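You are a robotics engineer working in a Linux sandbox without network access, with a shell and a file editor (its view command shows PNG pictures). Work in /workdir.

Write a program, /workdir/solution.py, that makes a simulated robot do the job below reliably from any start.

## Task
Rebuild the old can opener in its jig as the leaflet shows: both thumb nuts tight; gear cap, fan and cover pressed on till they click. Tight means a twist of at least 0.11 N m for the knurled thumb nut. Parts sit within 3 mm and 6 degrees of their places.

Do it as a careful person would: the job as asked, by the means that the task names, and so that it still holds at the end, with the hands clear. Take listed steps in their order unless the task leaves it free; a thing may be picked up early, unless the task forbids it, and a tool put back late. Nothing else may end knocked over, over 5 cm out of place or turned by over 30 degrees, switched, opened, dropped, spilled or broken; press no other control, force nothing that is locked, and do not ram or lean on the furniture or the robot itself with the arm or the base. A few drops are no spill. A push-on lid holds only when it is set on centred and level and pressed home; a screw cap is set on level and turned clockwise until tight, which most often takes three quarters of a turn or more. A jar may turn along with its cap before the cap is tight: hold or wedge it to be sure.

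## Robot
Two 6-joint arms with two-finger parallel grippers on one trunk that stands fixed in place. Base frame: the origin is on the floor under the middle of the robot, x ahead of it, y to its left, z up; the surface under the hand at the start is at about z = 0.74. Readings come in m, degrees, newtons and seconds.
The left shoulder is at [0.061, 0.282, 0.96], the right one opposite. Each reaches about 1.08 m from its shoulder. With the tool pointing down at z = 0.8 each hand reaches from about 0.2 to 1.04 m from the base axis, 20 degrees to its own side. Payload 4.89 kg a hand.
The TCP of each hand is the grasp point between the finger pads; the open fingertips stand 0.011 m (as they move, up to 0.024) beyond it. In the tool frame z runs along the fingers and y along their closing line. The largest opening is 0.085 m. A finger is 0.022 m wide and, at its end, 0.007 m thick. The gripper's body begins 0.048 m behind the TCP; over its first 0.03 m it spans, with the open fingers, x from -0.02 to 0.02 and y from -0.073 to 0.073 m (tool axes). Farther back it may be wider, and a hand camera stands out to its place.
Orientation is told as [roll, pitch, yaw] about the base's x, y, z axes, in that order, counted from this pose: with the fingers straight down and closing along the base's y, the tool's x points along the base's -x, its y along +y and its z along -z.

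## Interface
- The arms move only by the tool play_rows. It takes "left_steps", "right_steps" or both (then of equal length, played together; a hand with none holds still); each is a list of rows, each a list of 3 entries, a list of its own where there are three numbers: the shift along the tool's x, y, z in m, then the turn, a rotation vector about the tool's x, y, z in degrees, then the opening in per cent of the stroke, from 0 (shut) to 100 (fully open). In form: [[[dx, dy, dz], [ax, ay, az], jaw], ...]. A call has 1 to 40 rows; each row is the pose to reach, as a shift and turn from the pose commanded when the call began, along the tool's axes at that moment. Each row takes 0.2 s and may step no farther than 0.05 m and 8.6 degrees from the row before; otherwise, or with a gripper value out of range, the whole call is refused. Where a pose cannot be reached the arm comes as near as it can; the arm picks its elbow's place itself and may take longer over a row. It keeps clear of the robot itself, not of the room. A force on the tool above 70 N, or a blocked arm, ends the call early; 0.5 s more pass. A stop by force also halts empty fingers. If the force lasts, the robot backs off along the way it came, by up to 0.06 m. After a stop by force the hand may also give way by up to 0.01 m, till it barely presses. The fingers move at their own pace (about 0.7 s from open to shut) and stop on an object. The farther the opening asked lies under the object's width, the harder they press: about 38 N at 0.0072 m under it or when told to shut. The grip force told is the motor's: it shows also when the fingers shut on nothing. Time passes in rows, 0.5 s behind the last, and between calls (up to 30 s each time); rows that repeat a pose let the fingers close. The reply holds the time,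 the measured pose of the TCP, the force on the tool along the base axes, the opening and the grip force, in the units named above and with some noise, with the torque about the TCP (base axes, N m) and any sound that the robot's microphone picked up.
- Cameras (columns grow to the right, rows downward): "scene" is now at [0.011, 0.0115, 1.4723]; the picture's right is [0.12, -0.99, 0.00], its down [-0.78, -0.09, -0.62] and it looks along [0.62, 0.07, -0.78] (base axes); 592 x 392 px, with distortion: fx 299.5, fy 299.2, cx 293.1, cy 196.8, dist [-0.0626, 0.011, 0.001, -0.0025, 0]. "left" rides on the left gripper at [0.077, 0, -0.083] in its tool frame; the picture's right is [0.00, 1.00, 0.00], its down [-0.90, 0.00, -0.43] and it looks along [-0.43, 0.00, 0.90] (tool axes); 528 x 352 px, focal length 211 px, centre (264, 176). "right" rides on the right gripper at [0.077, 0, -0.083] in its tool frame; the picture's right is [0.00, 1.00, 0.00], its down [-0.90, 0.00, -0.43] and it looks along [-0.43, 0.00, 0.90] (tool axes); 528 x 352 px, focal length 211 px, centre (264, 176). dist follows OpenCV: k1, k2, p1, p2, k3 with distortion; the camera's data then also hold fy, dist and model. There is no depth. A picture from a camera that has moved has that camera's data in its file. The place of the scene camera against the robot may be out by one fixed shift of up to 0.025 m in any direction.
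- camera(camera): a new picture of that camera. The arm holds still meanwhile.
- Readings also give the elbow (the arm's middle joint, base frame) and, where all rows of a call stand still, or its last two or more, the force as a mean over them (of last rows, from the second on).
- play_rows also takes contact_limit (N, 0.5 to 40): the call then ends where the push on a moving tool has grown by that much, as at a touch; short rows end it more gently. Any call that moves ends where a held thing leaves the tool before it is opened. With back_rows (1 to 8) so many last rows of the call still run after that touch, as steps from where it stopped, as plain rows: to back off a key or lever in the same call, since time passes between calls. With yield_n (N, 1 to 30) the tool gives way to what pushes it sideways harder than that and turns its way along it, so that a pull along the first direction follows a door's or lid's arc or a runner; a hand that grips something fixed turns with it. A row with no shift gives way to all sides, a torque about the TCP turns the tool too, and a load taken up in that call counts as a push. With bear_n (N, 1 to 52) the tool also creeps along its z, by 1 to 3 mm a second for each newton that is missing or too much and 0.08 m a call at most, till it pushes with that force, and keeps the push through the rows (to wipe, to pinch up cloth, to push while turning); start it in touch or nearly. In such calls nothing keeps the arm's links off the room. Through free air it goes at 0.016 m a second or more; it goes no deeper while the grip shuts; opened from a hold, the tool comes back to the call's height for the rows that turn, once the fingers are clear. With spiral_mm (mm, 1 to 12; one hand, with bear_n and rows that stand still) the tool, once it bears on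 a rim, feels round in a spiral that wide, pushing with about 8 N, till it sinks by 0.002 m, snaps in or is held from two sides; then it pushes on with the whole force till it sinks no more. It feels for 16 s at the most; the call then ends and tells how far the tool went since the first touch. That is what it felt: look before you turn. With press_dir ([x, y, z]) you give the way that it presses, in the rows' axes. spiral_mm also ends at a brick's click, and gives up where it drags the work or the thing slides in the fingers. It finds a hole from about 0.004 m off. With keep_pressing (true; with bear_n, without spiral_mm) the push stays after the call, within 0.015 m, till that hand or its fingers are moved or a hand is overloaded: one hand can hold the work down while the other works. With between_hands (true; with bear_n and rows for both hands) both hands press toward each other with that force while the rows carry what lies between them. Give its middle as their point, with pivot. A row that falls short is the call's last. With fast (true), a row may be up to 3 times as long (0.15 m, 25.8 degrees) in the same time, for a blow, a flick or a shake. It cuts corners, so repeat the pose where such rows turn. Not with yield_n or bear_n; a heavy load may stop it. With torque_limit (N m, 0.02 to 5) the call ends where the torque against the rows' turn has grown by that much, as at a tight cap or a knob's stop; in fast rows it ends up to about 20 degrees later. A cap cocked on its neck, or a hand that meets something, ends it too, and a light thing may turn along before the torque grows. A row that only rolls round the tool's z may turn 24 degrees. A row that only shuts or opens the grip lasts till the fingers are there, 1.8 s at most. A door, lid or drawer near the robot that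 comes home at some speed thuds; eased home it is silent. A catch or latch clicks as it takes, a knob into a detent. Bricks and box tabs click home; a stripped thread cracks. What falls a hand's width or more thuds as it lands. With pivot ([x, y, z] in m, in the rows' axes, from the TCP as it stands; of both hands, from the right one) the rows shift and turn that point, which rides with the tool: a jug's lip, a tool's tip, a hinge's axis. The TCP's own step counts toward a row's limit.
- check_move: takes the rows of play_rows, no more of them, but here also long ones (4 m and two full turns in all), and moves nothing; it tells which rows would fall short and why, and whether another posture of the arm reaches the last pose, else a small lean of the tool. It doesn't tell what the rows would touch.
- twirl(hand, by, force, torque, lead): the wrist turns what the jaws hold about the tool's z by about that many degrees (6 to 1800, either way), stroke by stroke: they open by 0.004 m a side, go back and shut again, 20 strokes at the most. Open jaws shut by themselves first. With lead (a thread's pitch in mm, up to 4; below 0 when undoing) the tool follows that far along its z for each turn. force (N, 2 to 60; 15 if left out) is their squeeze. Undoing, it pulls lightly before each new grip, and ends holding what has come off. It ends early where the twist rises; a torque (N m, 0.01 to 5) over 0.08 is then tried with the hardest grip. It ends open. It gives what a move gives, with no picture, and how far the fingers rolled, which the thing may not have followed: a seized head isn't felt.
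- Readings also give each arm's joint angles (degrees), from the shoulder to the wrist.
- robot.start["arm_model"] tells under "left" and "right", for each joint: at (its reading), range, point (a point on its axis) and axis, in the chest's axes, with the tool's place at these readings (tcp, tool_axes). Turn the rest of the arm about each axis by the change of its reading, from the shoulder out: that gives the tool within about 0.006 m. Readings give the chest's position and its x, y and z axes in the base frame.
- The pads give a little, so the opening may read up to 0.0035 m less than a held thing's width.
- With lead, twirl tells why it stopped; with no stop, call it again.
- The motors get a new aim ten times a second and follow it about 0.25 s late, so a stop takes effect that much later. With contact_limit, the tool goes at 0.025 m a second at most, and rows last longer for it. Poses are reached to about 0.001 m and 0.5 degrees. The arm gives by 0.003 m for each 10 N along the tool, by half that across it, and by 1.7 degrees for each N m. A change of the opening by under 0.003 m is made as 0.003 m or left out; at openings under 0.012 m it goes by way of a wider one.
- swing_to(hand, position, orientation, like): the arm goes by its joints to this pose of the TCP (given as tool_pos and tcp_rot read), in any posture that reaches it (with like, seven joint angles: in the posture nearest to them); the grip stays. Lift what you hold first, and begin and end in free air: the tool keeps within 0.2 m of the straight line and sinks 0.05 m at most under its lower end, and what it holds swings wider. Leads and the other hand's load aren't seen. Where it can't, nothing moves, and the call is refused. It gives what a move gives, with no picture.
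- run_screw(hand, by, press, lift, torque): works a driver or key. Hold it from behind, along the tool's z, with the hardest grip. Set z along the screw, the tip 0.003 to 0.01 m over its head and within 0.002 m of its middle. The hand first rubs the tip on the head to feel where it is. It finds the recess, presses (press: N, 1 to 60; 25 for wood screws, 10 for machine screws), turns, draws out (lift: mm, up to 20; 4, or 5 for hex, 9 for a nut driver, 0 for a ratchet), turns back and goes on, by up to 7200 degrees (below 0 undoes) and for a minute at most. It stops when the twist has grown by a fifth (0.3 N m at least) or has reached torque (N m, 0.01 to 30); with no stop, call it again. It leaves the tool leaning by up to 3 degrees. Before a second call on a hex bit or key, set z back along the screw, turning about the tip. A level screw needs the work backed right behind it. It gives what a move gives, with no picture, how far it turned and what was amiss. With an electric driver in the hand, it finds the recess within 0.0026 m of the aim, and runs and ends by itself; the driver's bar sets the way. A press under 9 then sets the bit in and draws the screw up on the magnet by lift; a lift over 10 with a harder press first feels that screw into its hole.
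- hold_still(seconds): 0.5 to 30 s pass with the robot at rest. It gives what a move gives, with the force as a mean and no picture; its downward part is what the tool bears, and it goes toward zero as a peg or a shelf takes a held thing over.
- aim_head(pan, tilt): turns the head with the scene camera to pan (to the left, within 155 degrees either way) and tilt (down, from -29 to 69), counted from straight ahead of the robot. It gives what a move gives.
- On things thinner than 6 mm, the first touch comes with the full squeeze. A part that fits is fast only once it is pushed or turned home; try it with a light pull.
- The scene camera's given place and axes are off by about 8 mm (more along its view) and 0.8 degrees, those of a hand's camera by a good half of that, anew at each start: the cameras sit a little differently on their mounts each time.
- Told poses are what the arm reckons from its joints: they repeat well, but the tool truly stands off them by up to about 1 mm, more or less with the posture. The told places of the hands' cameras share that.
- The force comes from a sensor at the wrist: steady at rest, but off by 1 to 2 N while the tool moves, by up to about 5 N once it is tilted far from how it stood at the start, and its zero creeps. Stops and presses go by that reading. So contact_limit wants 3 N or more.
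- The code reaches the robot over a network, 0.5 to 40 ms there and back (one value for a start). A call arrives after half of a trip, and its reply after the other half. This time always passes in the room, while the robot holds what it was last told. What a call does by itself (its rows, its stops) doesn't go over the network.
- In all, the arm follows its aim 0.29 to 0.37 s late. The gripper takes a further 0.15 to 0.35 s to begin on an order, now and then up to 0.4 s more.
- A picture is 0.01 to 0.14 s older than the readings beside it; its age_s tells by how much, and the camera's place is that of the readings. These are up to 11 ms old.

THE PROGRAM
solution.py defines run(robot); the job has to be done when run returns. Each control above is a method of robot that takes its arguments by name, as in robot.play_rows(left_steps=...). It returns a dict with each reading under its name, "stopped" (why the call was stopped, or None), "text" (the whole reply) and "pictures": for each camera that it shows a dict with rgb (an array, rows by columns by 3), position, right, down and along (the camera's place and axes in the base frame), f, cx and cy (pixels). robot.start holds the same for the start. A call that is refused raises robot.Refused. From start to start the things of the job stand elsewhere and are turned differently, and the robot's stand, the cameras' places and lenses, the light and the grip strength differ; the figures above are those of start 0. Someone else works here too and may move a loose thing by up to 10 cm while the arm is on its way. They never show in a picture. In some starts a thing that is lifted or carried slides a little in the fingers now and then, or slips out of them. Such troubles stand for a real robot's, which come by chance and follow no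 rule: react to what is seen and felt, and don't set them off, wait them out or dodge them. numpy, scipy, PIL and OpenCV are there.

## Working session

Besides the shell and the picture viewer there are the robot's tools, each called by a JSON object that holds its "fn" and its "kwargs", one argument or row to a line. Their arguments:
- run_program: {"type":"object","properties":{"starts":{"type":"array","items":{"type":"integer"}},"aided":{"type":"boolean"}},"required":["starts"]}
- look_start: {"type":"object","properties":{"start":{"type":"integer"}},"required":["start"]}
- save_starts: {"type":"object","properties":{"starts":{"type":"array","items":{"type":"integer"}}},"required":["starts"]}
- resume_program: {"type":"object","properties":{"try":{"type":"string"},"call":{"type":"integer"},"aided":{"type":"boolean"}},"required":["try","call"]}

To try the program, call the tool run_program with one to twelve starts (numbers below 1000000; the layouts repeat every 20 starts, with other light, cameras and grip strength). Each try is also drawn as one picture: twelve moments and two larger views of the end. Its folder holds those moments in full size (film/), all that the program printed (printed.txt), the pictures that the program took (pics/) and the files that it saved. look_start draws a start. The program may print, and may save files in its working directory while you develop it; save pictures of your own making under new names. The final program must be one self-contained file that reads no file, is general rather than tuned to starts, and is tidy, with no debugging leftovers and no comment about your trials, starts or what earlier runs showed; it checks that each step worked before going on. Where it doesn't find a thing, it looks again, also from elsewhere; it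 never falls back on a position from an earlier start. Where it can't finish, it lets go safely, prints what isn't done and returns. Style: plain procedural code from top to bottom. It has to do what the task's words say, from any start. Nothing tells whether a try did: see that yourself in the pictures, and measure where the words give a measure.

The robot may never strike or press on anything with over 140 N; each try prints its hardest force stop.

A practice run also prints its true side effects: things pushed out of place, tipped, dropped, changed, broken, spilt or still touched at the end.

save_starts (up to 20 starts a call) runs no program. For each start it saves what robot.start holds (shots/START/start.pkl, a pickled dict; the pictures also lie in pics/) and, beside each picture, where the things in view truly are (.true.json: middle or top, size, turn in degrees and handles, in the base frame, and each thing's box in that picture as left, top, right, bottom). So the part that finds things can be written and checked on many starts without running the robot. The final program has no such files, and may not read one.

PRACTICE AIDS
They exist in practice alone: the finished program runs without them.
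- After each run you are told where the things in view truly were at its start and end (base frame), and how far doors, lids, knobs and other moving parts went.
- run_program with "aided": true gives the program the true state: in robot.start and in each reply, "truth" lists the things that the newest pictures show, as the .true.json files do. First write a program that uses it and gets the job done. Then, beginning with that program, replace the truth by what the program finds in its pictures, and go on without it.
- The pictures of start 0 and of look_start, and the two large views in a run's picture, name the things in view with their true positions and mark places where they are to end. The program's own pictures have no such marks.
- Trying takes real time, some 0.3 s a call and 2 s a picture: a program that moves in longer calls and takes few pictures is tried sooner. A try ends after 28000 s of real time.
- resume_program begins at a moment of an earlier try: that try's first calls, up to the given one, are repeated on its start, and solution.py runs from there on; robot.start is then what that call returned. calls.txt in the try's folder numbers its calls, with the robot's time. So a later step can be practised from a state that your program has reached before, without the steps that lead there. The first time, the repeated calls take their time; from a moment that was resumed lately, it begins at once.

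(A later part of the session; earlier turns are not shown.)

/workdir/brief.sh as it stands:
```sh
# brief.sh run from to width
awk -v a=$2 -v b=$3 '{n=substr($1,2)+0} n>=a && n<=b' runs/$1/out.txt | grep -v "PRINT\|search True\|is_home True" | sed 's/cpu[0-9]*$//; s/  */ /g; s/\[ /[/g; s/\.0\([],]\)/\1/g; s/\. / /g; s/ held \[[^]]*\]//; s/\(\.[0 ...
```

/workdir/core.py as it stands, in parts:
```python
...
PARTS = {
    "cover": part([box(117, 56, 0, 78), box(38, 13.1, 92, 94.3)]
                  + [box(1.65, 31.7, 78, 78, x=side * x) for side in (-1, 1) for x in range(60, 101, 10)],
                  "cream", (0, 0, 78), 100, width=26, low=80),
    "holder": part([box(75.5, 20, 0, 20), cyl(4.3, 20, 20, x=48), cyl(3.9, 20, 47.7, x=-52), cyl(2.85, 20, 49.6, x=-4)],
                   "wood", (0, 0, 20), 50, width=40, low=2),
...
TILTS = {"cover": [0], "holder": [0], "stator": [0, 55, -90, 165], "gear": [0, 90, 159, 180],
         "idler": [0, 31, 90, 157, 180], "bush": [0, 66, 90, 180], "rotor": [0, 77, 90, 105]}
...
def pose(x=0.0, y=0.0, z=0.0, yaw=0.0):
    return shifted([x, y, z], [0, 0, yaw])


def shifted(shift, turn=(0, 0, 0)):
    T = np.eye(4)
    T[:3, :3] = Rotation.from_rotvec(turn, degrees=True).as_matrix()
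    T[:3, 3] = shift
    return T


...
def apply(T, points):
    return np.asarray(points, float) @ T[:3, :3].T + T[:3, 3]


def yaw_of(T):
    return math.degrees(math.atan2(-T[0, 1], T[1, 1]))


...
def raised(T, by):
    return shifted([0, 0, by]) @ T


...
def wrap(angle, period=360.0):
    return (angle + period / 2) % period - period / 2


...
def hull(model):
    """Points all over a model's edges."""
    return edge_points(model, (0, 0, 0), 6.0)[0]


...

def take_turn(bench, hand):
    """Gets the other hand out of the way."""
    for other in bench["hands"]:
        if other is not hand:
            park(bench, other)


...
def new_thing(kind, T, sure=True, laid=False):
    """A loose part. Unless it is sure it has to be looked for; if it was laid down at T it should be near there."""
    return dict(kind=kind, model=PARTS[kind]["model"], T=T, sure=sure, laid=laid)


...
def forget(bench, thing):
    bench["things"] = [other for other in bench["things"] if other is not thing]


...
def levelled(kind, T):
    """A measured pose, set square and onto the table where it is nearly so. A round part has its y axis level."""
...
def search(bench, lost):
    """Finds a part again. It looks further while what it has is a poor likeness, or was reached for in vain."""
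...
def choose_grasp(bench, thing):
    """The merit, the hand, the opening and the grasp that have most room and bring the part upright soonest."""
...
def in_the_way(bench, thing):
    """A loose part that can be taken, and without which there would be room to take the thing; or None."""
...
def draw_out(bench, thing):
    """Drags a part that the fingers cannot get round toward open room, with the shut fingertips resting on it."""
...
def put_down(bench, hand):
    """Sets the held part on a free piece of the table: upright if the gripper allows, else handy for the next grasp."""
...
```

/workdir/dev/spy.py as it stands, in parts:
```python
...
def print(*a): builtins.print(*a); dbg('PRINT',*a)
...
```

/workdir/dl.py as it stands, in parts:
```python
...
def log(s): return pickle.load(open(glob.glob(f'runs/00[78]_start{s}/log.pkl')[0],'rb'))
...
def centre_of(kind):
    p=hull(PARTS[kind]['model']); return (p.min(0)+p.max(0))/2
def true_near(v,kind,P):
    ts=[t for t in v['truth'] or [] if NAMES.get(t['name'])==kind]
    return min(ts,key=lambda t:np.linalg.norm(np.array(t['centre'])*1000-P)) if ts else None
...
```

```bash
cd /workdir && sh brief.sh 033_start27 440 505 260; echo; sh brief.sh 033_start20 95 135 220;  echo; sh brief.sh 033_start20 495 520 400; sh brief.sh 033_start27 80 125 200
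cat > precover.py <<'EOF'
import sys,json,glob,cv2,numpy as np,re
# the last hand-camera pictures that look down on the work before the cover goes on
out=[]
for d in sys.argv[1:]:
    fs=sorted(glob.glob(f'runs/{d}/pics/*_*.png'),key=lambda f:int(f.split('/')[-1].split('_')[0]))
    fs=[f for f in fs if 'scene' not in f][-14:]
    best=None
    for f in fs:
        im=cv2.imread(f).astype(float); b,g,r=im[...,0],im[...,1],im[...,2]
        blue=((b>r*1.6)&(b>g*1.15)&(b>60))[60:260,150:380].sum(); red=((r>g*2)&(r>b*2)&(r>70)).sum()
        if blue>150 and red>60: best=f
    im=cv2.imread(best or fs[-5]); im=cv2.resize(im[20:290,64:464],None,fx=1.6,fy=1.6,interpolation=cv2.INTER_CUBIC); cv2.putText(im,d+' '+(best or 'none').split('/')[-1],(5,20),0,0.6,(0,255,255),2); out.append(im)
while len(out)%2: out.append(0*out[0])
cv2.imwrite('v/a.png',np.vstack([np.hstack(out[i:i+2]) for i in range(0,len(out),2)]))
EOF
python3 precover.py 033_start20 033_start27 033_start33 033_start38
```

```text
#442 t937 === step 16 weight
#449 t950 pick weight left at [-166.8 100.6 0 ] yaw 55 lean 0 w 75.9 
#458 t971 insert foot [-1.0 -97.1 15.9] w 75.9 H [758.6 1.3] -0.0 m0.7 s25.3[0.3 -0.6 -2.3] s25.5[-0.1 -1.3 -2.1] m0.7 s15.9[0.4 -1 -2.4] 
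#462 t977 === step 17 cover
#470 t991 pick cover left at [257.3 312.2 0 ] yaw 15 lean -24 w 25.9 m0.7 
#472 t1001 STOP play stopped in row 22 (left hand): the held thing left the tool; the commanded pose is now the measured one
#472 t1001 HEARD thud
#472 t1001 put_down TROUBLE the cover slipped out of the fingers 
#478 t1012 inspect cover spot [257 312 78.] -> None TRUE [] 
#484 t1027 inspect cover spot [-200 198 78.] -> m1.7 [-264 187 47.] tilt 0 TRUE [] 
#492 t1044 pick cover left at [-263.8 186.3 -0 ] yaw 88 lean 0 w 25.7 m0.7 
#496 t1059 insert foot [0.4 -0.0 31.4] w 25.7 H [758.7 1.1] -0.4 s31.5[0 0.3 -2.2] 
#500 t1067 HEARD snap
#501 t1069 press True z 134.1 F[-2 1 9.] M-0.0 F[-3 2 14.] M-0.0 F[-2 2 20.] M-0.0 F[-6 4 29.] M-0.0 

#96 t167 insert foot [-0.6 71.8 15.9 ] w 8.1 H [609.9 -0.0] 0.2 m0.7 s15.9[1 -0.1 0.9] 
#100 t174 === step 3 pin
#111 t184 pick TROUBLE the pin does not lie still 
#118 t200 inspect holder spot [21 235 20.] -> m1.4 [21 235 25.] tilt 0 TRUE [] 
#124 t214 inspect pin spot [21 239 29.] -> m1.6 [21 239 27.] tilt 0 TRUE [] 
#130 t229 pick pin left at [21.1 238.8 4.6] yaw -40 lean 0 w 5.9 
#134 t240 insert foot [0.4 33 16.7 ] w 5.9 H [609.7 -0.0] 0.1 m0.7 s16.7[0.8 0.4 1.5] 

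#498 t1071 === step 16 weight
#505 t1085 pick weight left at [157.3 92.8 0 ] yaw 64 lean 0 w 76.0 
#517 t1122 STOP play stopped in row 3 (left hand): it sank and bears again, or is held from two sides; the commanded pose is now the measured one
#517 t1122 insert foot [-0.4 -97.2 16.0] w 76.0 H [608.9 -1.0] -0.0 m0.8 s25.9[0.3 0.6 -0.2] s25.9[0.5 0.5 0.6] m0.7 s25.5[0.9 0.6 -0.1] s25.5[0.9 0.3 0.1] SPIRAL 
#80 t133 insert foot [-0.1 -0.1 17.1] w 17.5 H [760.0 -0.2 ] -0.1 m0.7 s17.2[-0.2 -0.2 0 ] 
#84 t139 === step 2 shaft
#90 t149 pick shaft left at [5.5 319.4 4 ] yaw -3 lean -0 w 8.1 
#94 t159 insert foot [0.1 71.8 19.1] w 8.1 H [759.6 -0.2] -0.1 SLID[-0 -0 -3.] m0.7 s19.1[0 0.4 0.4] 
#98 t164 === step 3 pin
#104 t175 pick pin left at [3.9 271.8 4 ] yaw -3 lean -0 w 5.9 
#108 t185 insert foot [0.1 32.9 15.8] w 5.9 H [759.7 -0.1] -0.2 m0.7 s15.8[0.1 -0.1 0.5] 
#112 t191 === step 4 gear
#118 t201 pick gear left at [154.6 92.9 -0 ] yaw 0 lean -12 w 15.9 
#124 t220 put_down [-154.8 239.9 0.0] up 1.0 s0.0[0.7 0.3 1.1] 
```

View /workdir/v/a.png

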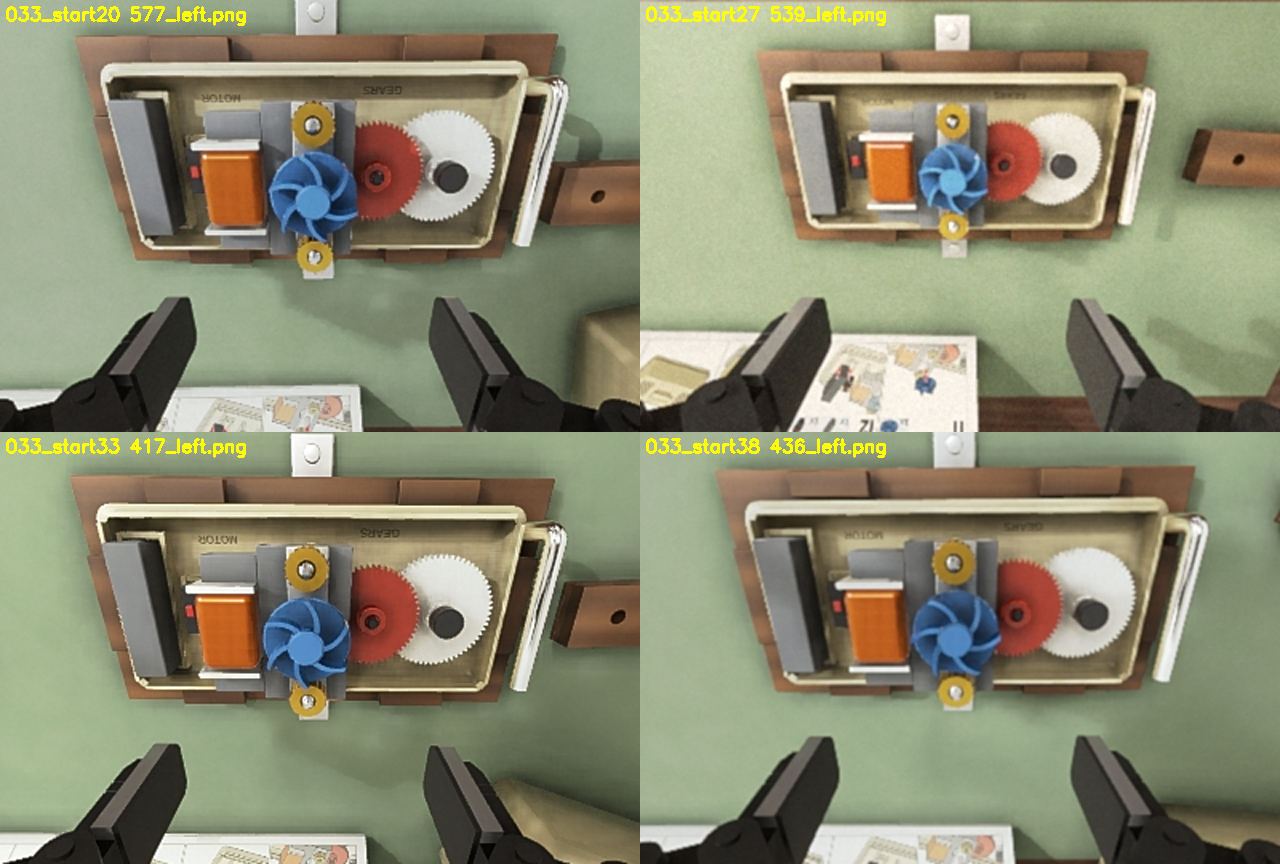

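```bash
cd /workdir && python3 - <<'EOF'
import glob,re
from collections import defaultdict
S=defaultdict(list)
for f in sorted(glob.glob('runs/0[23]*/out.txt')):
    d=f.split('/')[1]
    if int(d[:3])<22: continue
    k=None
    for l in open(f):
        m=re.search(r'=== step (\d+) (\w+)',l)
        if m: k=m.group(2)
        if ' insert ' in l and 'slipped' not in l and 'test drop' not in l:
            n=len(re.findall(r' m0',l)); S[k].append((d,n,'SPIRAL' in l,'TROUBLE' in l,re.sub(r'\[[^]]*\]','',l[l.find('H ['):]) if 'H [' in l else l))
for k,v in S.items():
    print(k,len(v),'retry',sum(n>1 for _,n,*_ in v),'spiral',sum(x[2] for x in v),'trouble',sum(x[3] for x in v))
for k in S:
    for x in S[k]:
        if x[1]>1 or x[3]: print(k,x[0],x[4].strip()[:150])
EOF
```

```text
bush 69 retry 0 spiral 0 trouble 0
shaft 34 retry 0 spiral 0 trouble 0
pin 35 retry 3 spiral 2 trouble 1
gear 35 retry 0 spiral 0 trouble 0
cap 43 retry 0 spiral 0 trouble 0
idler 28 retry 0 spiral 0 trouble 0
rotor 29 retry 0 spiral 0 trouble 0
spacer 59 retry 0 spiral 0 trouble 0
stator 28 retry 1 spiral 0 trouble 0
bridge 29 retry 1 spiral 1 trouble 0
nut 66 retry 10 spiral 7 trouble 10
fan 31 retry 0 spiral 0 trouble 0
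switch 24 retry 2 spiral 1 trouble 0
weight 28 retry 7 spiral 7 trouble 5
cover 22 retry 0 spiral 1 trouble 0
pin 025_start46 H  0.3 m0.77 s30.1 s30.1 SPIRAL s27.6 s27.6 m0.77 s42.5 s42.5 SPIRAL s39.2 s39.2 m0.77 s27.6 s24.6 SPIRAL cpu1
pin 025_start46 #189 t432 insert TROUBLE the pin does not go in m0.76 s46.1[ 0.7 -0.9  0. ] s46.1[ 0.6 -0.7  0.6] SPIRAL s43.2[0.7 0.  1.4] s43.2[0.2 0.  1.1] m0.75 s
pin 031_start46 H  0.1 SLID m0.77 s21.3 s21.3 SLID m0.77 s16.5 cpu0
stator 033_start27 H  -0.1 m0.78 s95.7 s58.0 m0.77 s95.3 s58.0 cpu0
bridge 030_start62 H  -0.2 m0.50 s100.0 s100.0 m0.51 s99.9 s99.9 SPIRAL s99.2 s99.3 m0.50 s85.7 s75.3 cpu1
nut 030_start62 H  0.1 m0.66 s91.8 s91.5 m0.68 s91.2 s91.0 SPIRAL cpu0
nut 030_start77 #503 t1298 insert TROUBLE the right arm was stopped in row 3 (right hand): the force on the tool passed its limit at 73 N (the readings are from after
nut 030_start77 #561 t1404 insert TROUBLE the right arm was stopped in row 3 (right hand): the force on the tool passed its limit at 71 N (the readings are from after
nut 030_start77 #626 t1559 insert TROUBLE the nut does not go in m0.66 s120.9[-1.   1.2  1. ] s120.9[-0.5  0.9  0.9] m0.65 s120.9[-0.6  1.1  0.3] s120.9[-0.9  1.4  0.
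nut 030_start77 #667 t1662 insert TROUBLE the nut does not go in m0.67 s120.4[-0.6  0.6  0.5] s120.4[-0.5  0.   0.8] m0.66 s120.4[-1.1  1.6  0.8] s120.5[-0.6  2.1  0.
nut 030_start77 #703 t1750 insert TROUBLE the nut does not go in m0.66 s120.6[-1.3  1.6  0.9] s120.5[-0.6  1.3  0.9] m0.64 s120.4[-0.8  1.8  0.6] s120.3[-0.7  1.2  0.
nut 030_start77 #729 t1804 insert TROUBLE the right arm was stopped in row 3 (right hand): the force on the tool passed its limit at 77 N (the readings are from after
nut 030_start77 #770 t1905 insert TROUBLE the nut does not go in m0.67 s120.6[-0.9  1.3  1.5] s120.5[-0.6  1.1  0.9] m0.65 s120.6[-1.3  2.1  0.4] s120.5[-1.1  2.   0.
nut 030_start77 #807 t1986 insert TROUBLE the right arm was stopped in row 3 (right hand): the force on the tool passed its limit at 77 N (the readings are from after
nut 030_start77 #848 t2088 insert TROUBLE the nut does not go in m0.66 s120.2[-1.7  0.5  0.5] s120.1[-1.4  0.4  0.5] m0.66 s119.9[-0.3  0.8 -0.1] s119.8[-0.6  1.2  0.
nut 030_start77 #877 t2144 insert TROUBLE the right arm was stopped in row 3 (right hand): the force on the tool passed its limit at 77 N (the readings are from after
nut 032_start104 H  -0.2 m0.72 s93.9 s93.7 m0.74 s87.5 cpu0
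nut 033_start20 H  -0.2 m0.78 s94.1 s94.1 m0.77 s86.6 cpu0
switch 029_start41 H  -0.5 m0.69 s22.9 s22.6 m0.70 s22.6 s15.4 cpu0
switch 031_start46 H  0.1 m0.85 s19.2 s19.2 SLID m0.83 s16.6 cpu0
weight 030_start62 #691 t1578 insert TROUBLE the weight does not go in m0.43 s31.1[-0.7 -1.7 -2. ] s31.1[ 0.1 -0.2 -1.8] m0.43 s31.3[-0.5  0.8 -0.6] s31.6[-0.7  0.7 -1.8
weight 030_start62 #737 t1701 insert TROUBLE the weight does not go in m0.43 s30.4[ 0.1  0.3 -1.3] s30.5[-0.7  0.6 -1.4] m0.39 s29.1[ 0.   0.5 -2.5] s29.2[-0.7  0.4 -1.6
weight 030_start62 #812 t1856 insert TROUBLE the weight does not go in m0.48 s30.3[-0.4 -0.9 -1.8] s30.3[-0.6 -0.7 -2.3] SLID[ 0.   0.3 -2.6] m0.50 s32.8[-0.6 -0.2 -1. ]
weight 030_start62 #865 t1962 insert TROUBLE the weight does not go in m0.49 s31.9[-1.1 -0.8 -0.1] s31.9[-0.3 -0.5 -2.1] m0.50 s30.6[ 3.1 -1.5 -1.3] s30.6[ 2.6 -1.9 -1.4
weight 030_start62 #913 t2078 insert TROUBLE the weight does not go in m0.44 s30.6[-0.3 -1.5 -2. ] s30.6[-0.8  0.1 -2.2] m0.44 s31.0[-1.4  1.5 -0.3] s31.2[-0.6  0.7 -1.8
weight 033_start20 H  -0.0 m0.80 s25.9 s25.9 m0.79 s25.5 s25.5 SPIRAL cpu0
weight 033_start27 H  -0.0 m0.76 s25.3 s25.5 m0.76 s15.9 cpu0
```

{"fn": "run_program", "kwargs": {
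  "starts": [21,22,23,24]
}}

```text
start 21: the program ran to its end; ended at 956 s after 440 calls; force stops 0; side effects: none; picture: runs/034_start21/film.png
truly, at the start (base frame, m): bronze bush middle [0.369, 0.257, 0.747], turned -69.0 degrees; bronze bush middle [0.726, 0.163, 0.747], turned -37.0 degrees; thick drive shaft middle [0.597, 0.395, 0.766], turned -105.0 degrees; thin idler pin middle [0.584, 0.349, 0.767], turned -105.0 degrees; large drive gear middle [0.466, 0.239, 0.749], turned 156.0 degrees; red idler gear middle [0.461, 0.491, 0.753], turned -15.0 degrees; motor rotor middle [0.75, 0.381, 0.782], turned 29.0 degrees; brass spacer middle [0.629, -0.106, 0.75], turned 129.0 degrees; brass spacer middle [0.666, -0.298, 0.75], turned -63.0 degrees; motor stator middle [0.475, -0.19, 0.755], turned -2.0 degrees; bearing bridge middle [0.467, 0.085, 0.744], turned 171.0 degrees; micro switch block middle [0.537, -0.117, 0.751], turned -1.0 degrees; iron foot weight middle [0.719, -0.075, 0.756], turned 124.0 degrees; gear retaining cap middle [0.34, 0.311, 0.745], turned 45.0 degrees; knurled thumb nut middle [0.631, -0.191, 0.745], turned -127.0 degrees; knurled thumb nut middle [0.774, -0.195, 0.745], turned 9.0 degrees
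truly, at the end (base frame, m): can opener cover middle [0.611, 0.099, 0.818], turned -90.0 degrees; shaft holder middle [0.583, 0.345, 0.75], turned -105.0 degrees; knurled bonnet nut middle [0.55, -0.395, 0.748], turned -90.0 degrees; knurled bonnet nut middle [0.62, -0.395, 0.748], turned -90.0 degrees; blue cartridge middle [0.55, -0.465, 0.774], turned -90.0 degrees; domed spout nut middle [0.7, -0.36, 0.753], turned -90.0 degrees; red cartridge middle [0.55, -0.52, 0.774], turned -90.0 degrees; acrylic knob middle [0.695, -0.43, 0.756], turned -90.0 degrees; cartridge holder middle [0.55, -0.52, 0.746], turned -90.0 degrees; rubber valve seat middle [0.63, -0.515, 0.746], turned -90.0 degrees; can opener shell middle [0.611, 0.107, 0.794], turned -90.0 degrees; spray diverter middle [0.55, -0.575, 0.761], turned -90.0 degrees; acrylic knob middle [0.777, -0.43, 0.756], turned -90.0 degrees
The bush is in its place.
The bush is in its place.
The shaft is in its place.
The pin is in its place.
The gear is in its place.
The cap has clicked home.
The idler is in its place.
The rotor is in its place.
The spacer is in its place.
The spacer is in its place.
The stator is in its place.
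The bridge is in its place.
The nut has taken a twist of 0.18 N m.
The nut is in its place.
The nut has taken a twist of 0.17 N m.
The nut is in its place.
The fan has clicked home.
The switch is in its place.
Trying again, as the weight slipped out of the fingers.
The weight is in its place.
The cover has clicked home.
The can opener is rebuilt.

start 22: the program ran to its end; ended at 851 s after 392 calls; force stops 0; side effects: none; picture: runs/034_start22/film.png
truly, at the start (base frame, m): bronze bush middle [0.549, 0.192, 0.747], turned 78.0 degrees; thick drive shaft middle [0.642, 0.405, 0.766], turned -90.0 degrees; large drive gear middle [0.447, 0.235, 0.749], turned 155.0 degrees; red idler gear middle [0.78, 0.508, 0.753], turned 19.0 degrees; motor rotor middle [0.908, 0.205, 0.782], turned 29.0 degrees; brass spacer middle [0.578, -0.135, 0.75], turned 18.0 degrees; brass spacer middle [0.454, -0.271, 0.75], turned 93.0 degrees; motor stator middle [0.429, -0.12, 0.755], turned -153.0 degrees; bearing bridge middle [0.474, 0.002, 0.744], turned -69.0 degrees; micro switch block middle [0.825, 0.004, 0.751], turned 38.0 degrees; iron foot weight middle [0.512, 0.098, 0.756], turned 59.0 degrees; gear retaining cap middle [0.57, 0.351, 0.745], turned -61.0 degrees; knurled thumb nut middle [0.793, -0.206, 0.745], turned 15.0 degrees; knurled thumb nut middle [0.645, -0.076, 0.745], turned 74.0 degrees; blue cooling fan middle [0.666, -0.242, 0.746], turned -107.0 degrees; can opener cover middle [0.893, 0.411, 0.787], turned -86.0 degrees
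truly, at the end (base frame, m): can opener cover middle [0.66, 0.1, 0.818], turned 89.0 degrees; shaft holder middle [0.642, 0.353, 0.75], turned -90.0 degrees; knurled bonnet nut middle [0.6, -0.395, 0.748], turned -90.0 degrees; blue cartridge middle [0.6, -0.465, 0.774], turned -90.0 degrees; knurled bonnet nut middle [0.67, -0.395, 0.748], turned -90.0 degrees; domed spout nut middle [0.75, -0.36, 0.753], turned -90.0 degrees; red cartridge middle [0.6, -0.52, 0.774], turned -90.0 degrees; cartridge holder middle [0.6, -0.52, 0.746], turned -90.0 degrees; acrylic knob middle [0.745, -0.43, 0.756], turned -90.0 degrees; rubber valve seat middle [0.68, -0.515, 0.746], turned -90.0 degrees
The bush is in its place.
The bush is in its place.
The shaft is in its place.
The pin is in its place.
The gear is in its place.
The cap has clicked home.
The idler is in its place.
The rotor is in its place.
The spacer is in its place.
The spacer is in its place.
The stator is in its place.
The bridge is in its place.
The nut has taken a twist of 0.18 N m.
The nut is in its place.
The nut has taken a twist of 0.19 N m.
The nut is in its place.
The fan has clicked home.
The switch is in its place.
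The weight is in its place.
The cover has clicked home.
The can opener is rebuilt.

start 23: the program ran to its end; ended at 914 s after 416 calls; force stops 0; side effects: none; picture: runs/034_start23/film.png
truly, at the start (base frame, m): bronze bush middle [0.521, -0.007, 0.747], turned -156.0 degrees; bronze bush middle [0.538, 0.09, 0.747], turned 46.0 degrees; thick drive shaft middle [0.653, 0.419, 0.766], turned -88.0 degrees; large drive gear middle [0.753, 0.316, 0.749], turned -94.0 degrees; red idler gear middle [0.605, 0.503, 0.753], turned 116.0 degrees; motor rotor middle [0.489, 0.339, 0.782], turned 47.0 degrees; brass spacer middle [0.605, -0.136, 0.75], turned 28.0 degrees; brass spacer middle [0.772, -0.055, 0.75], turned 19.0 degrees; motor stator middle [0.752, -0.197, 0.755], turned 108.0 degrees; bearing bridge middle [0.418, 0.062, 0.744], turned -167.0 degrees; micro switch block middle [0.512, -0.157, 0.751], turned 134.0 degrees; iron foot weight middle [0.842, 0.01, 0.756], turned 12.0 degrees; gear retaining cap middle [0.712, 0.486, 0.745], turned 97.0 degrees; knurled thumb nut middle [0.772, 0.074, 0.745], turned 173.0 degrees; knurled thumb nut middle [0.832, -0.139, 0.745], turned 55.0 degrees; blue cooling fan middle [0.639, -0.333, 0.746], turned 136.0 degrees
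truly, at the end (base frame, m): can opener cover middle [0.659, 0.1, 0.818], turned 90.0 degrees; shaft holder middle [0.655, 0.367, 0.75], turned -88.0 degrees; knurled bonnet nut middle [0.6, -0.395, 0.748], turned -90.0 degrees; blue cartridge middle [0.6, -0.465, 0.774], turned -90.0 degrees; knurled bonnet nut middle [0.67, -0.395, 0.748], turned -90.0 degrees; domed spout nut middle [0.75, -0.36, 0.753], turned -90.0 degrees; red cartridge middle [0.6, -0.52, 0.774], turned -90.0 degrees; cartridge holder middle [0.6, -0.52, 0.746], turned -90.0 degrees; acrylic knob middle [0.745, -0.43, 0.756], turned -90.0 degrees; rubber valve seat middle [0.68, -0.515, 0.746], turned -90.0 degrees
The bush is in its place.
The bush is in its place.
The shaft is in its place.
The pin is in its place.
The gear is in its place.
The cap has clicked home.
Trying again, as the idler is not where it was.
The idler is in its place.
The rotor is in its place.
The spacer is in its place.
The spacer is in its place.
The stator is in its place.
The bridge is in its place.
The nut has taken a twist of 0.18 N m.
The nut is in its place.
The nut has taken a twist of 0.20 N m.
The nut is in its place.
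The fan has clicked home.
The switch is in its place.
The weight is in its place.
The cover has clicked home.
The can opener is rebuilt.

start 24: the program ran to its end; ended at 1088 s after 496 calls; force stops 0; side effects: none; picture: runs/034_start24/film.png
truly, at the start (base frame, m): bronze bush middle [0.655, 0.387, 0.747], turned 6.0 degrees; bronze bush middle [0.722, 0.302, 0.747], turned 30.0 degrees; thick drive shaft middle [0.658, 0.3, 0.766], turned -91.0 degrees; thin idler pin middle [0.657, 0.252, 0.767], turned -91.0 degrees; large drive gear middle [0.743, 0.21, 0.749], turned -92.0 degrees; red idler gear middle [0.825, 0.002, 0.753], turned 109.0 degrees; motor rotor middle [0.833, -0.081, 0.782], turned 70.0 degrees; brass spacer middle [0.505, -0.299, 0.75], turned -118.0 degrees; brass spacer middle [0.704, -0.318, 0.75], turned 34.0 degrees; motor stator middle [0.457, -0.036, 0.755], turned -5.0 degrees; bearing bridge middle [0.788, -0.235, 0.744], turned -79.0 degrees; micro switch block middle [0.641, -0.451, 0.751], turned -83.0 degrees; iron foot weight middle [0.606, -0.209, 0.756], turned 120.0 degrees; knurled thumb nut middle [0.774, -0.308, 0.745], turned 134.0 degrees; knurled thumb nut middle [0.472, -0.166, 0.745], turned -134.0 degrees; blue cooling fan middle [0.682, -0.27, 0.746], turned -102.0 degrees
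truly, at the end (base frame, m): can opener cover middle [0.661, -0.001, 0.818], turned 90.0 degrees; shaft holder middle [0.657, 0.248, 0.75], turned -91.0 degrees; knurled bonnet nut middle [0.6, -0.495, 0.748], turned -90.0 degrees; blue cartridge middle [0.6, -0.565, 0.774], turned -90.0 degrees; knurled bonnet nut middle [0.67, -0.495, 0.748], turned -90.0 degrees; domed spout nut middle [0.75, -0.46, 0.753], turned -90.0 degrees; red cartridge middle [0.6, -0.62, 0.774], turned -90.0 degrees; cartridge holder middle [0.6, -0.62, 0.746], turned -90.0 degrees; acrylic knob middle [0.745, -0.53, 0.756], turned -90.0 degrees; rubber valve seat middle [0.68, -0.615, 0.746], turned -90.0 degrees; spray diverter middle [0.6, -0.675, 0.761], turned -90.0 degrees
The bush is in its place.
The bush is in its place.
The shaft is in its place.
The pin is in its place.
The gear is in its place.
The cap has clicked home.
The idler is in its place.
The rotor is in its place.
The spacer is in its place.
The spacer is in its place.
The stator is in its place.
Trying again, as the bridge slipped out of the fingers.
The bridge is in its place.
The nut has taken a twist of 0.18 N m.
The nut is in its place.
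The nut has taken a twist of 0.18 N m.
The nut is in its place.
The fan has clicked home.
The switch is in its place.
The weight is in its place.
Trying again, as the cover slipped out of the fingers.
Trying again, as the cover slipped out of the fingers.
The cover has clicked home.
The can opener is rebuilt.
```

```bash
cd /workdir; grep -h "pick cover\|put_down\|TROUBLE\|SLID\|SPIRAL" runs/034_start2{1,2,3,4}/out.txt | cut -c1-170; python3 precover.py 034_start21 034_start22 034_start23 034_start24; python3 - <<'EOF'
import json,glob
for s in (1,2,3,4):
    for f in glob.glob(f'/workdir/shots/{s}/pics/*scene*.true.json'):
        j=json.load(open(f)); j=j if isinstance(j,list) else j.get('things',j)
        for t in j:
            if 'cover' in t['name'] or 'shell' in t['name']: print(s,{k:v for k,v in t.items() if k not in('box',)})
EOF
```

```text
#362 t783 insert TROUBLE the weight slipped out of the fingers 
#427 t924 pick cover left at [272.15 140.25   0.  ] yaw 1 lean 0 w 25.6 held [ -0.2   0.  103.6] m0.78 cpu0
#380 t820 pick cover left at [228.67 314.37   0.  ] yaw -86 lean 0 w 25.7 held [ -0.32   0.   104.5 ] m0.78 cpu0
#146 t263 pick TROUBLE the idler is not where it was 
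#402 t879 pick cover left at [261.39 233.37   0.  ] yaw 73 lean 0 w 25.6 held [ -0.86  -0.   104.6 ] m0.78 cpu0
#407 t896 insert foot [-0.09 -0.05 32.09] w 25.9 H [658.9  99. ] 0.0 SLID[0.  0.  5.1] s32.1[-0.3 -0.7 -1.1] cpu0
#231 t428 insert TROUBLE the bridge slipped out of the fingers 
#396 t853 insert foot [ -0.55 -97.99  16.33] w 76.0 H [662.3   -0.92] -0.1 m0.77 s26.1[ 0.3  0.2 -2.3] s26.1[ 0.2  0.4 -1.6] m0.77 s26.2[ 0.4  0.  -2. ] s26.2[ 0.3  0.  -
#409 t877 pick cover left at [266.93 216.31   0.  ] yaw -34 lean -12 w 26.0 held [ 16.44   0.   104.34] m0.78 cpu0
#416 t899 put_down [-199.84  195.32    0.32] up 1.00 s0.3[-0.1 -0.3 -1.1] cpu2
#431 t929 pick cover left at [-200.01  195.72    0.  ] yaw 89 lean -0 w 26.0 held [  0.01   0.   104.  ] m0.77 cpu0
#432 t933 insert TROUBLE the cover slipped out of the fingers 
#446 t973 pick cover left at [-117.5   108.11   11.33] yaw 77 lean -0 w 26.0 held [  0.42  -0.   103.71] m0.78 cpu0
#453 t994 put_down [-240.12  240.6     6.49] up 1.00 s6.5[-0.5 -1.1 -1.2] s6.5[-0.7 -0.8 -1.8] cpu2
#468 t1025 pick cover left at [-239.53  240.47    0.  ] yaw -1 lean -0 w 26.0 held [  0.59   0.   104.1 ] m0.79 cpu0
#469 t1028 insert TROUBLE the cover slipped out of the fingers 
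#483 t1057 pick cover left at [-210.86  206.49   -0.  ] yaw -13 lean 0 w 25.6 held [  0.11   0.   104.1 ] m0.78 cpu0
```

View /workdir/v/a.png

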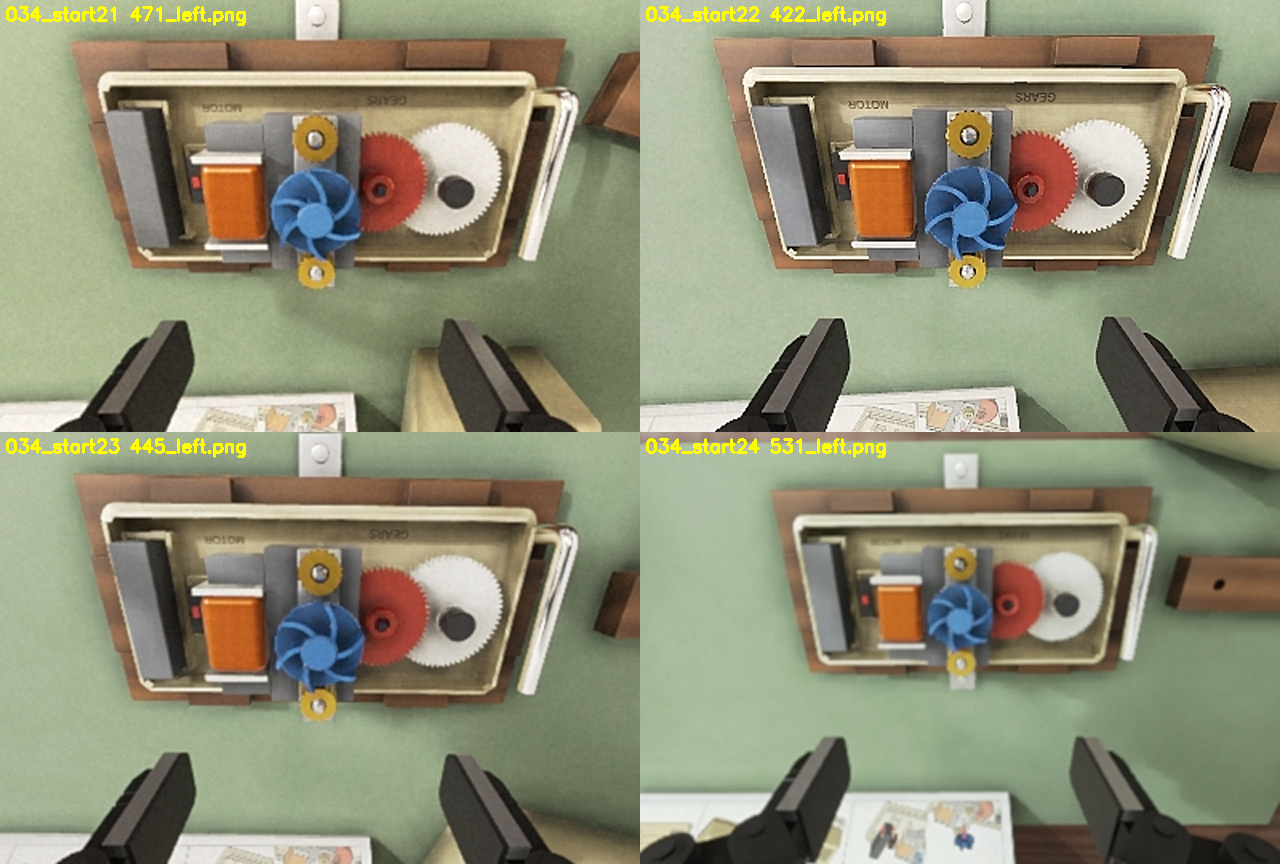

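```bash
cd /workdir && cat > t43.py <<'EOF'
import glob,re,pickle,sys
from dl import *
for f in sorted(glob.glob('runs/0[23]*/out.txt')):
    d=f.split('/')[1]
    if int(d[:3])<24 or d[:3]=='030': continue
    txt=open(f).read(); 
    if '16 weight' not in txt: continue
    part=txt.split('16 weight')[1].split('=== step')[0]
    ins=[l for l in part.split('\n') if 'insert foot' in l]
    if not ins: continue
    try: L=pickle.load(open(f'runs/{d}/log.pkl','rb'))
    except Exception: continue
    V=[v for v in L if v['tag']=='insert' and v['load'] and v['load']['kind']=='weight']
    if not V: continue
    v=V[-1]; s=''
    if v['truth']:
        t=[t for t in v['truth'] if 'weight' in t['name']]
        if t:
            est=apply(v['tool']@v['load']['held'],[0,0,16]); s='true-est %s yaw %s'%((np.array(t[0]['centre'])*1000-est).round(1),t[0].get('turn'))
    print(d,v['hand'],'yaw %.0f'%yaw_of(v['tool']),'n',len(V),'held',v['load']['held'][:2,3].round(1),'hy %.1f'%wrap(yaw_of(v['load']['held']),180),re.search(r'foot (\[[^]]*\])',ins[-1]).group(1),s)
EOF
timeout 500 python3 t43.py
```

```text
024_start12 left yaw 89 n 1 held [0.2 0. ] hy 0.0 [ -0.56 -96.7   15.57] true-est [ 0.1 -0.6 -0. ] yaw None
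024_start14 right yaw 90 n 1 held [0.4 0. ] hy 0.0 [  0.17 -96.71  15.19] true-est [ 0.8 -2.2 -0.1] yaw None
024_start15 right yaw -90 n 1 held [0.4 0. ] hy 0.0 [  0.12 -97.27  16.17] true-est [ 0.7  0.1 -0.3] yaw None
024_start9 left yaw 90 n 1 held [-0.1  0. ] hy 0.0 [ -0.48 -96.45  14.4 ] true-est [-0.  -1.6  0. ] yaw None
025_start40 left yaw 90 n 1 held [ 0.1 -0. ] hy 0.0 [  0.33 -96.58  15.72] true-est [-0.4 -1.2  0.3] yaw None
025_start43 right yaw -90 n 1 held [ 0.2 -0. ] hy -0.0 [  0.41 -97.25  16.61] true-est [-0.3  0.4 -0.4] yaw None
025_start45 left yaw 90 n 1 held [-0.  0.] hy 0.0 [  0.7  -96.41  16.02] true-est [-0.  -0.9  0.5] yaw None
029_start41 right yaw 89 n 1 held [ 0.4 -0. ] hy 0.0 [  0.39 -96.15  16.27] true-est [-0.1 -0.8 -0.3] yaw None
029_start48 right yaw 90 n 1 held [-0.  0.] hy 0.0 [  0.24 -96.48  16.33] true-est [ 1.  -1.2  0.4] yaw None
029_start56 right yaw 90 n 1 held [0.1 0. ] hy 0.0 [ -0.39 -96.47  16.33] true-est [-0.4 -1.5  0.1] yaw None
031_start46 left yaw 90 n 1 held [-0.3  0. ] hy 0.0 [  0.32 -96.98  15.79] true-est [-0.2 -0.9  0.4] yaw None
031_start82 right yaw -90 n 1 held [0.5 0. ] hy 0.0 [  0.77 -96.7   15.86] true-est [ 0.7  0.4 -0. ] yaw None
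031_start97 left yaw -90 n 1 held [-0.1  0. ] hy -0.0 [  0.12 -97.08  16.16] true-est [-0.   0.6  0.3] yaw None
032_start104 right yaw 90 n 1 held [-0.1  0. ] hy 0.0 [  0.9  -96.38  16.34] true-est [-0.3 -0.7  0.4] yaw None
032_start110 right yaw -90 n 1 held [-0.4 -0. ] hy 0.0 [  1.   -97.12  16.03] true-est [ 0.1  1.  -0.1] yaw None
033_start20 left yaw -89 n 2 held [-0.8  0.1] hy 1.2 [ -0.44 -97.27  16.03] 
033_start27 left yaw -91 n 2 held [-0.3 -0.3] hy -0.2 [ -1.05 -97.13  15.94] 
033_start33 left yaw 90 n 1 held [-0.3  0. ] hy 0.0 [  0.21 -96.54  16.62] 
033_start38 left yaw 90 n 1 held [0.1 0. ] hy -0.0 [  0.76 -96.8   15.98] 
034_start21 right yaw 90 n 1 held [-0.1  0. ] hy 0.0 [  0.1  -97.03  15.83] 
034_start22 right yaw 89 n 1 held [-0.3  0. ] hy 0.0 [  0.13 -96.59  16.04] 
034_start23 right yaw -90 n 1 held [0.6 0. ] hy 0.0 [  0.03 -96.84  16.08] 
034_start24 right yaw -90 n 2 held [-0.4  0.1] hy 0.1 [ -0.55 -97.99  16.33] 
```

```bash
cd /workdir && cat > t44.py <<'EOF'
import glob,re,pickle,sys
from dl import *
from collections import defaultdict
R=defaultdict(list)
for f in sorted(glob.glob('runs/0[23]*/log.pkl')):
    d=f.split('/')[1]
    if int(d[:3])<24 or int(d[:3])>32 or d[:3]=='030': continue
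    L=pickle.load(open(f,'rb'))
    for i,v in enumerate(L[:-1]):
        if v['tag']!='insert' or not v['truth'] or L[i-1]['tag']!='watch': continue
        k=v['load']['kind']; T=v['tool']@v['load']['held']; est=apply(T,centre_of(k)); t=true_near(v,k,est)
        sh=[s for s in v['truth'] if 'shell' in s['name']]
        if not t or not sh or k=='cover': continue
        e=np.array(t['centre'])*1000-est; h=np.array(sh[0]['centre'])*1000-apply(L[i+1]['H'],[0,7.4,54])
        if np.linalg.norm(e[:2])>4: continue
        Rm=v['tool'][:2,:2]; R[k].append(np.r_[e[:2]@Rm,(e-h)[:2]@Rm,h[:2],yaw_of(v['tool'])])
    del L
for k,v in R.items():
    v=np.array(v); print('%-7s n %2d part'%(k,len(v)),v[:,:2].mean(0).round(2),'rel',v[:,2:4].mean(0).round(2),'sd',v[:,2:4].std(0).round(2),'H',v[:,4:6].mean(0).round(2),v[:,4:6].std(0).round(2))
for k in('weight','switch'):
    v=np.array(R[k])
    for s in(1,-1): w=v[v[:,6]*s>0]; print(k,s,len(w),w[:,:6].mean(0).round(2),w[:,2].round(1))
print([ (t['name'],t.get('size')) for t in pickle.load(open('runs/025_start40/log.pkl','rb'))[-8]['truth'] if 'weight' in t['name'] or 'switch' in t['name'] or 'shell' in t['name']])
EOF
timeout 550 python3 t44.py
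```

```text
bush    n  4 part [-0.   0.3] rel [ 0.08 -0.29] sd [0.4  0.13] H [0.08 0.58] [0.22 0.38]
stator  n  1 part [1.28 0.45] rel [ 1.21 -0.12] sd [0. 0.] H [-0.57 -0.06] [0. 0.]
bridge  n  2 part [-0.01  0.33] rel [0.53 0.09] sd [0.04 0.23] H [-0.23  0.54] [0.38 0.18]
nut     n  4 part [0.07 0.23] rel [-0.01 -0.27] sd [0.14 0.38] H [-0.08  0.5 ] [0.46 0.24]
fan     n  2 part [0.79 0.33] rel [ 0.21 -0.07] sd [0.17 0.68] H [-0.58  0.4 ] [0.24 0.45]
switch  n  2 part [ 0.78 -0.15] rel [ 1.42 -0.49] sd [0.02 0.03] H [-0.34  0.64] [0.06 0.01]
weight  n  2 part [0.95 0.13] rel [ 0.38 -0.14] sd [0.21 0.12] H [-0.19 -0.19] [0.27 0.57]
gear    n  1 part [ 0.81 -0.  ] rel [ 0.98 -1.17] sd [0. 0.] H [0.18 1.17] [0. 0.]
weight 1 1 [ 0.93  0.2   0.17 -0.26 -0.46 -0.76] [0.2]
weight -1 1 [ 0.98  0.07  0.6  -0.02  0.08  0.38] [0.6]
switch 1 2 [ 0.78 -0.15  1.42 -0.49 -0.34  0.64] [1.4 1.4]
switch -1 0 [nan nan nan nan nan nan] []
[('micro switch block', [0.01, 0.028, 0.023]), ('iron foot weight', [0.02, 0.076, 0.032]), ('can opener shell', [0.251, 0.112, 0.084])]/workdir/t44.py:22: RuntimeWarning: Mean of empty slice.
  for s in(1,-1): w=v[v[:,6]*s>0]; print(k,s,len(w),w[:,:6].mean(0).round(2),w[:,2].round(1))
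numpy/_core/_methods.py:136: RuntimeWarning: invalid value encountered in divide
  ret = um.true_divide(
```

```bash
cd /workdir && sed -e "s/if not t or not sh or k=='cover': continue/if not t: continue/" -e "s/h=np.array(sh\[0\]\['centre'\])\*1000-apply(L\[i+1\]\['H'\],\[0,7.4,54\])/h=np.zeros(3)/" t44.py > t45.py && timeout 550 python3 t45.py 2>&1 | sed 's/rel \[[^]]*\]//; s/ H .*//'
```

```text
bush    n 14 part [0.18 0.08]  sd [0.41 0.48]
shaft   n  6 part [ 0.08 -0.18]  sd [0.47 0.43]
pin     n  7 part [ 0.29 -0.12]  sd [0.42 0.64]
gear    n  9 part [-0.03 -0.07]  sd [0.53 0.58]
cap     n 14 part [0.59 0.04]  sd [0.41 0.37]
idler   n  4 part [ 0.18 -0.06]  sd [0.36 0.49]
rotor   n  5 part [ 0.4  -0.07]  sd [0.38 0.45]
spacer  n 10 part [ 0.31 -0.22]  sd [0.47 0.44]
stator  n  5 part [0.98 0.  ]  sd [0.95 0.53]
bridge  n  5 part [0.14 0.29]  sd [0.33 0.33]
nut     n 10 part [0.08 0.14]  sd [0.4  0.31]
fan     n  4 part [0.63 0.34]  sd [0.19 0.17]
switch  n  5 part [ 0.38 -0.1 ]  sd [0.42 0.19]
weight  n  5 part [0.73 0.25]  sd [0.2  0.25]
cover   n  4 part [-0.24  0.35]  sd [0.3  0.42]
weight 1 2 [0.81 0.25 0.81 0.25 0.   0.  ] [0.9 0.7]
weight -1 3 [0.68 0.25 0.68 0.25 0.   0.  ] [0.4 0.6 1. ]
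switch 1 3 [ 0.54 -0.06  0.54 -0.06  0.    0.  ] [0.7 0.  0.8]
switch -1 2 [ 0.16 -0.16  0.16 -0.16  0.    0.  ] [-0.3  0.6]
[('micro switch block', [0.01, 0.028, 0.023]), ('iron foot weight', [0.02, 0.076, 0.032]), ('can opener shell', [0.251, 0.112, 0.084])]
```

```bash
cd /workdir && cat dl.py | cut -c1-200; cat > t46.py <<'EOF'
from dl import *
import core, traceback, copy
from collections import Counter
rng=np.random.default_rng(int(sys.argv[1]))
import glob
S=pickle.load(open(sorted(glob.glob('runs/034_start22/state_*.pkl'),key=lambda f:int(f.split('_')[-1][:-4]))[6],'rb'))
for name in('go','travel','take_turn','sink','settle','set_jaw'): setattr(core,name,lambda *a,**k:None)
C=Counter(); t0=time.time()
while time.time()-t0<240:
    b=copy.deepcopy(S); k=rng.choice([k for k in PARTS if k!='holder'])
    R=Rotation.random(random_state=rng) if rng.random()<0.5 else Rotation.from_euler('ZY',[rng.uniform(0,360),rng.choice(TILTS.get(k,[0,90,180]))],degrees=True)
    T=shifted([0,0,0],R.as_rotvec(degrees=True)); T=b['housing']@pose(rng.uniform(-300,330),rng.uniform(-480,520))@raised(T,-apply(T,hull(PARTS[k]['model']))[:,2].min())
    th=new_thing(k,levelled(k,T)); b['things'].append(th); where='choose'
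    try:
        m,h,o,g=choose_grasp(b,th)
        if not g:
            where='way'; in_the_way(b,th); where='draw'; draw_out(b,th); C['draw']+=1
        else:
            where='put'; forget(b,th); h['load']=dict(kind=k,model=th['model'],held=g[1],width=g[2]); h['stopped']=''; put_down(b,h); C['ok']+=1
    except Trouble: C['trouble '+where]+=1
    except Exception as e: C[(k,where,type(e).__name__,str(e)[:40])]+=1
for k,v in C.items(): print(k,v)
EOF
(python3 t46.py 1 > o1 2>&1 &) ; python3 t46.py 2 > o2 2>&1; sleep 8; cat o1 o2
```

```text
import os
os.environ['OMP_NUM_THREADS']='1';os.environ['OPENBLAS_NUM_THREADS']='1'
from core import *
import pickle,glob,json,re,sys,time
np.set_printoptions(precision=2,suppress=True,linewidth=160)
def log(s): return pickle.load(open(glob.glob(f'runs/00[78]_start{s}/log.pkl')[0],'rb'))
def grid(ims,n,fn):
    ims=list(ims)
    while len(ims)%n: ims.append(ims[0]*0)
    cv2.imwrite(fn,np.vstack([np.hstack(ims[i:i+n]) for i in range(0,len(ims),n)])[:,:,::-1])
def overlay(v,items,k=4,box=None,step=2.0,centre=None):
    im=cv2.resize(v['rgb'],None,fx=k,fy=k,interpolation=cv2.INTER_CUBIC); U=[np.zeros((0,2))]
    for model,T in items:
        uv=visible_edges(v,model,T,step)[1]; U.append(uv)
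        for a in uv: cv2.circle(im,tuple(((a+.5)*k*16-8).astype(int)),16,(255,0,255),-1,cv2.LINE_AA,4)
    uv=np.vstack(U)
    if box is not None:
        c=(uv.min(0)+uv.max(0))/2*k if len(uv) else np.zeros(2)
        if centre is not None: c=pixels(v,centre)*k
        im=cv2.getRectSubPix(im,box,tuple(map(float,c)))
    return np.ascontiguousarray(im[::-1,::-1])
M0=np.eye(4); M0[:3,:3]=Rotation.from_matrix(np.array([[0,1,0],[-.9,0,-.43],[-.43,0,.9]]).T).as_matrix(); M0[:3,3]=[77,0,-83]
def cals(): return pickle.load(open('cals_tool.pkl','rb'))
def views(s,C=None):
    C=C or cals(); out=[]
    for e in log(s):
        v=make_view(e['pic'],e['tool']@M0@C[s][e['hand']][0],e['tool'],e['width']); v.update(hand=e['hand'],tag=e['tag'],truth=e['truth'],rgb=e['pic']['rgb']); out.append(v)
    return out
def crop(v,P,half,size=300):
    u,w=pixels(v,np.array(P,float)); d=apply(inv(v['T']),P)[2]; half=half*v['f'][0]/d; k=size/(2*half)
    return cv2.warpAffine(v['rgb'],np.array([[-1/k,0,u+half],[0,-1/k,w+half]]),(size,size),flags=cv2.INTER_CUBIC|cv2.WARP_INVERSE_MAP)
def rlog(d):
    L=pickle.load(open(f'runs/{d}/log.pkl','rb'))
    return [{**v,**{k:x for k,x in make_view(dict(rgb=v['rgb'],f=1,cx=0,cy=0),v['T']).items() if k in('image','edges','screens')}} for v in L]
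def spylog(d):
    L=rlog(d)
    for v in L: v['screens']=[]
    return L
def state(d,n):
    b=pickle.load(open(f'runs/{d}/state_{n}.pkl','rb')); b['done']=STEPS[:len(b['done'])]; return b
NAMES={'bronze bush':'bush','thick drive shaft':'shaft','thin idler pin':'pin','large drive gear':'gear','red idler gear':'idler','motor rotor':'rotor','brass spacer':'spacer','motor stator':'stator',
def centre_of(kind):
    p=hull(PARTS[kind]['model']); return (p.min(0)+p.max(0))/2
def true_near(v,kind,P):
    ts=[t for t in v['truth'] or [] if NAMES.get(t['name'])==kind]
    return min(ts,key=lambda t:np.linalg.norm(np.array(t['centre'])*1000-P)) if ts else None
def first(d):
    F=pickle.load(open(f'runs/{d}/first.pkl','rb'))
    return {h:[{**v,**{k:x for k,x in make_view(dict(rgb=v['rgb'],f=1,cx=0,cy=0),v['T']).items() if k in('image','edges')}} for v in V] for h,V in F.items()}
trouble draw 62
ok 132
draw 19
(np.str_('cover'), 'choose', 'IndexError', 'index 2 is out of bounds for axis 0 with') 3
ok 119
draw 22
trouble draw 41
(np.str_('cover'), 'choose', 'IndexError', 'index 2 is out of bounds for axis 0 with') 4
(np.str_('cover'), 'draw', 'ValueError', 'operands could not be broadcast together') 1
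```

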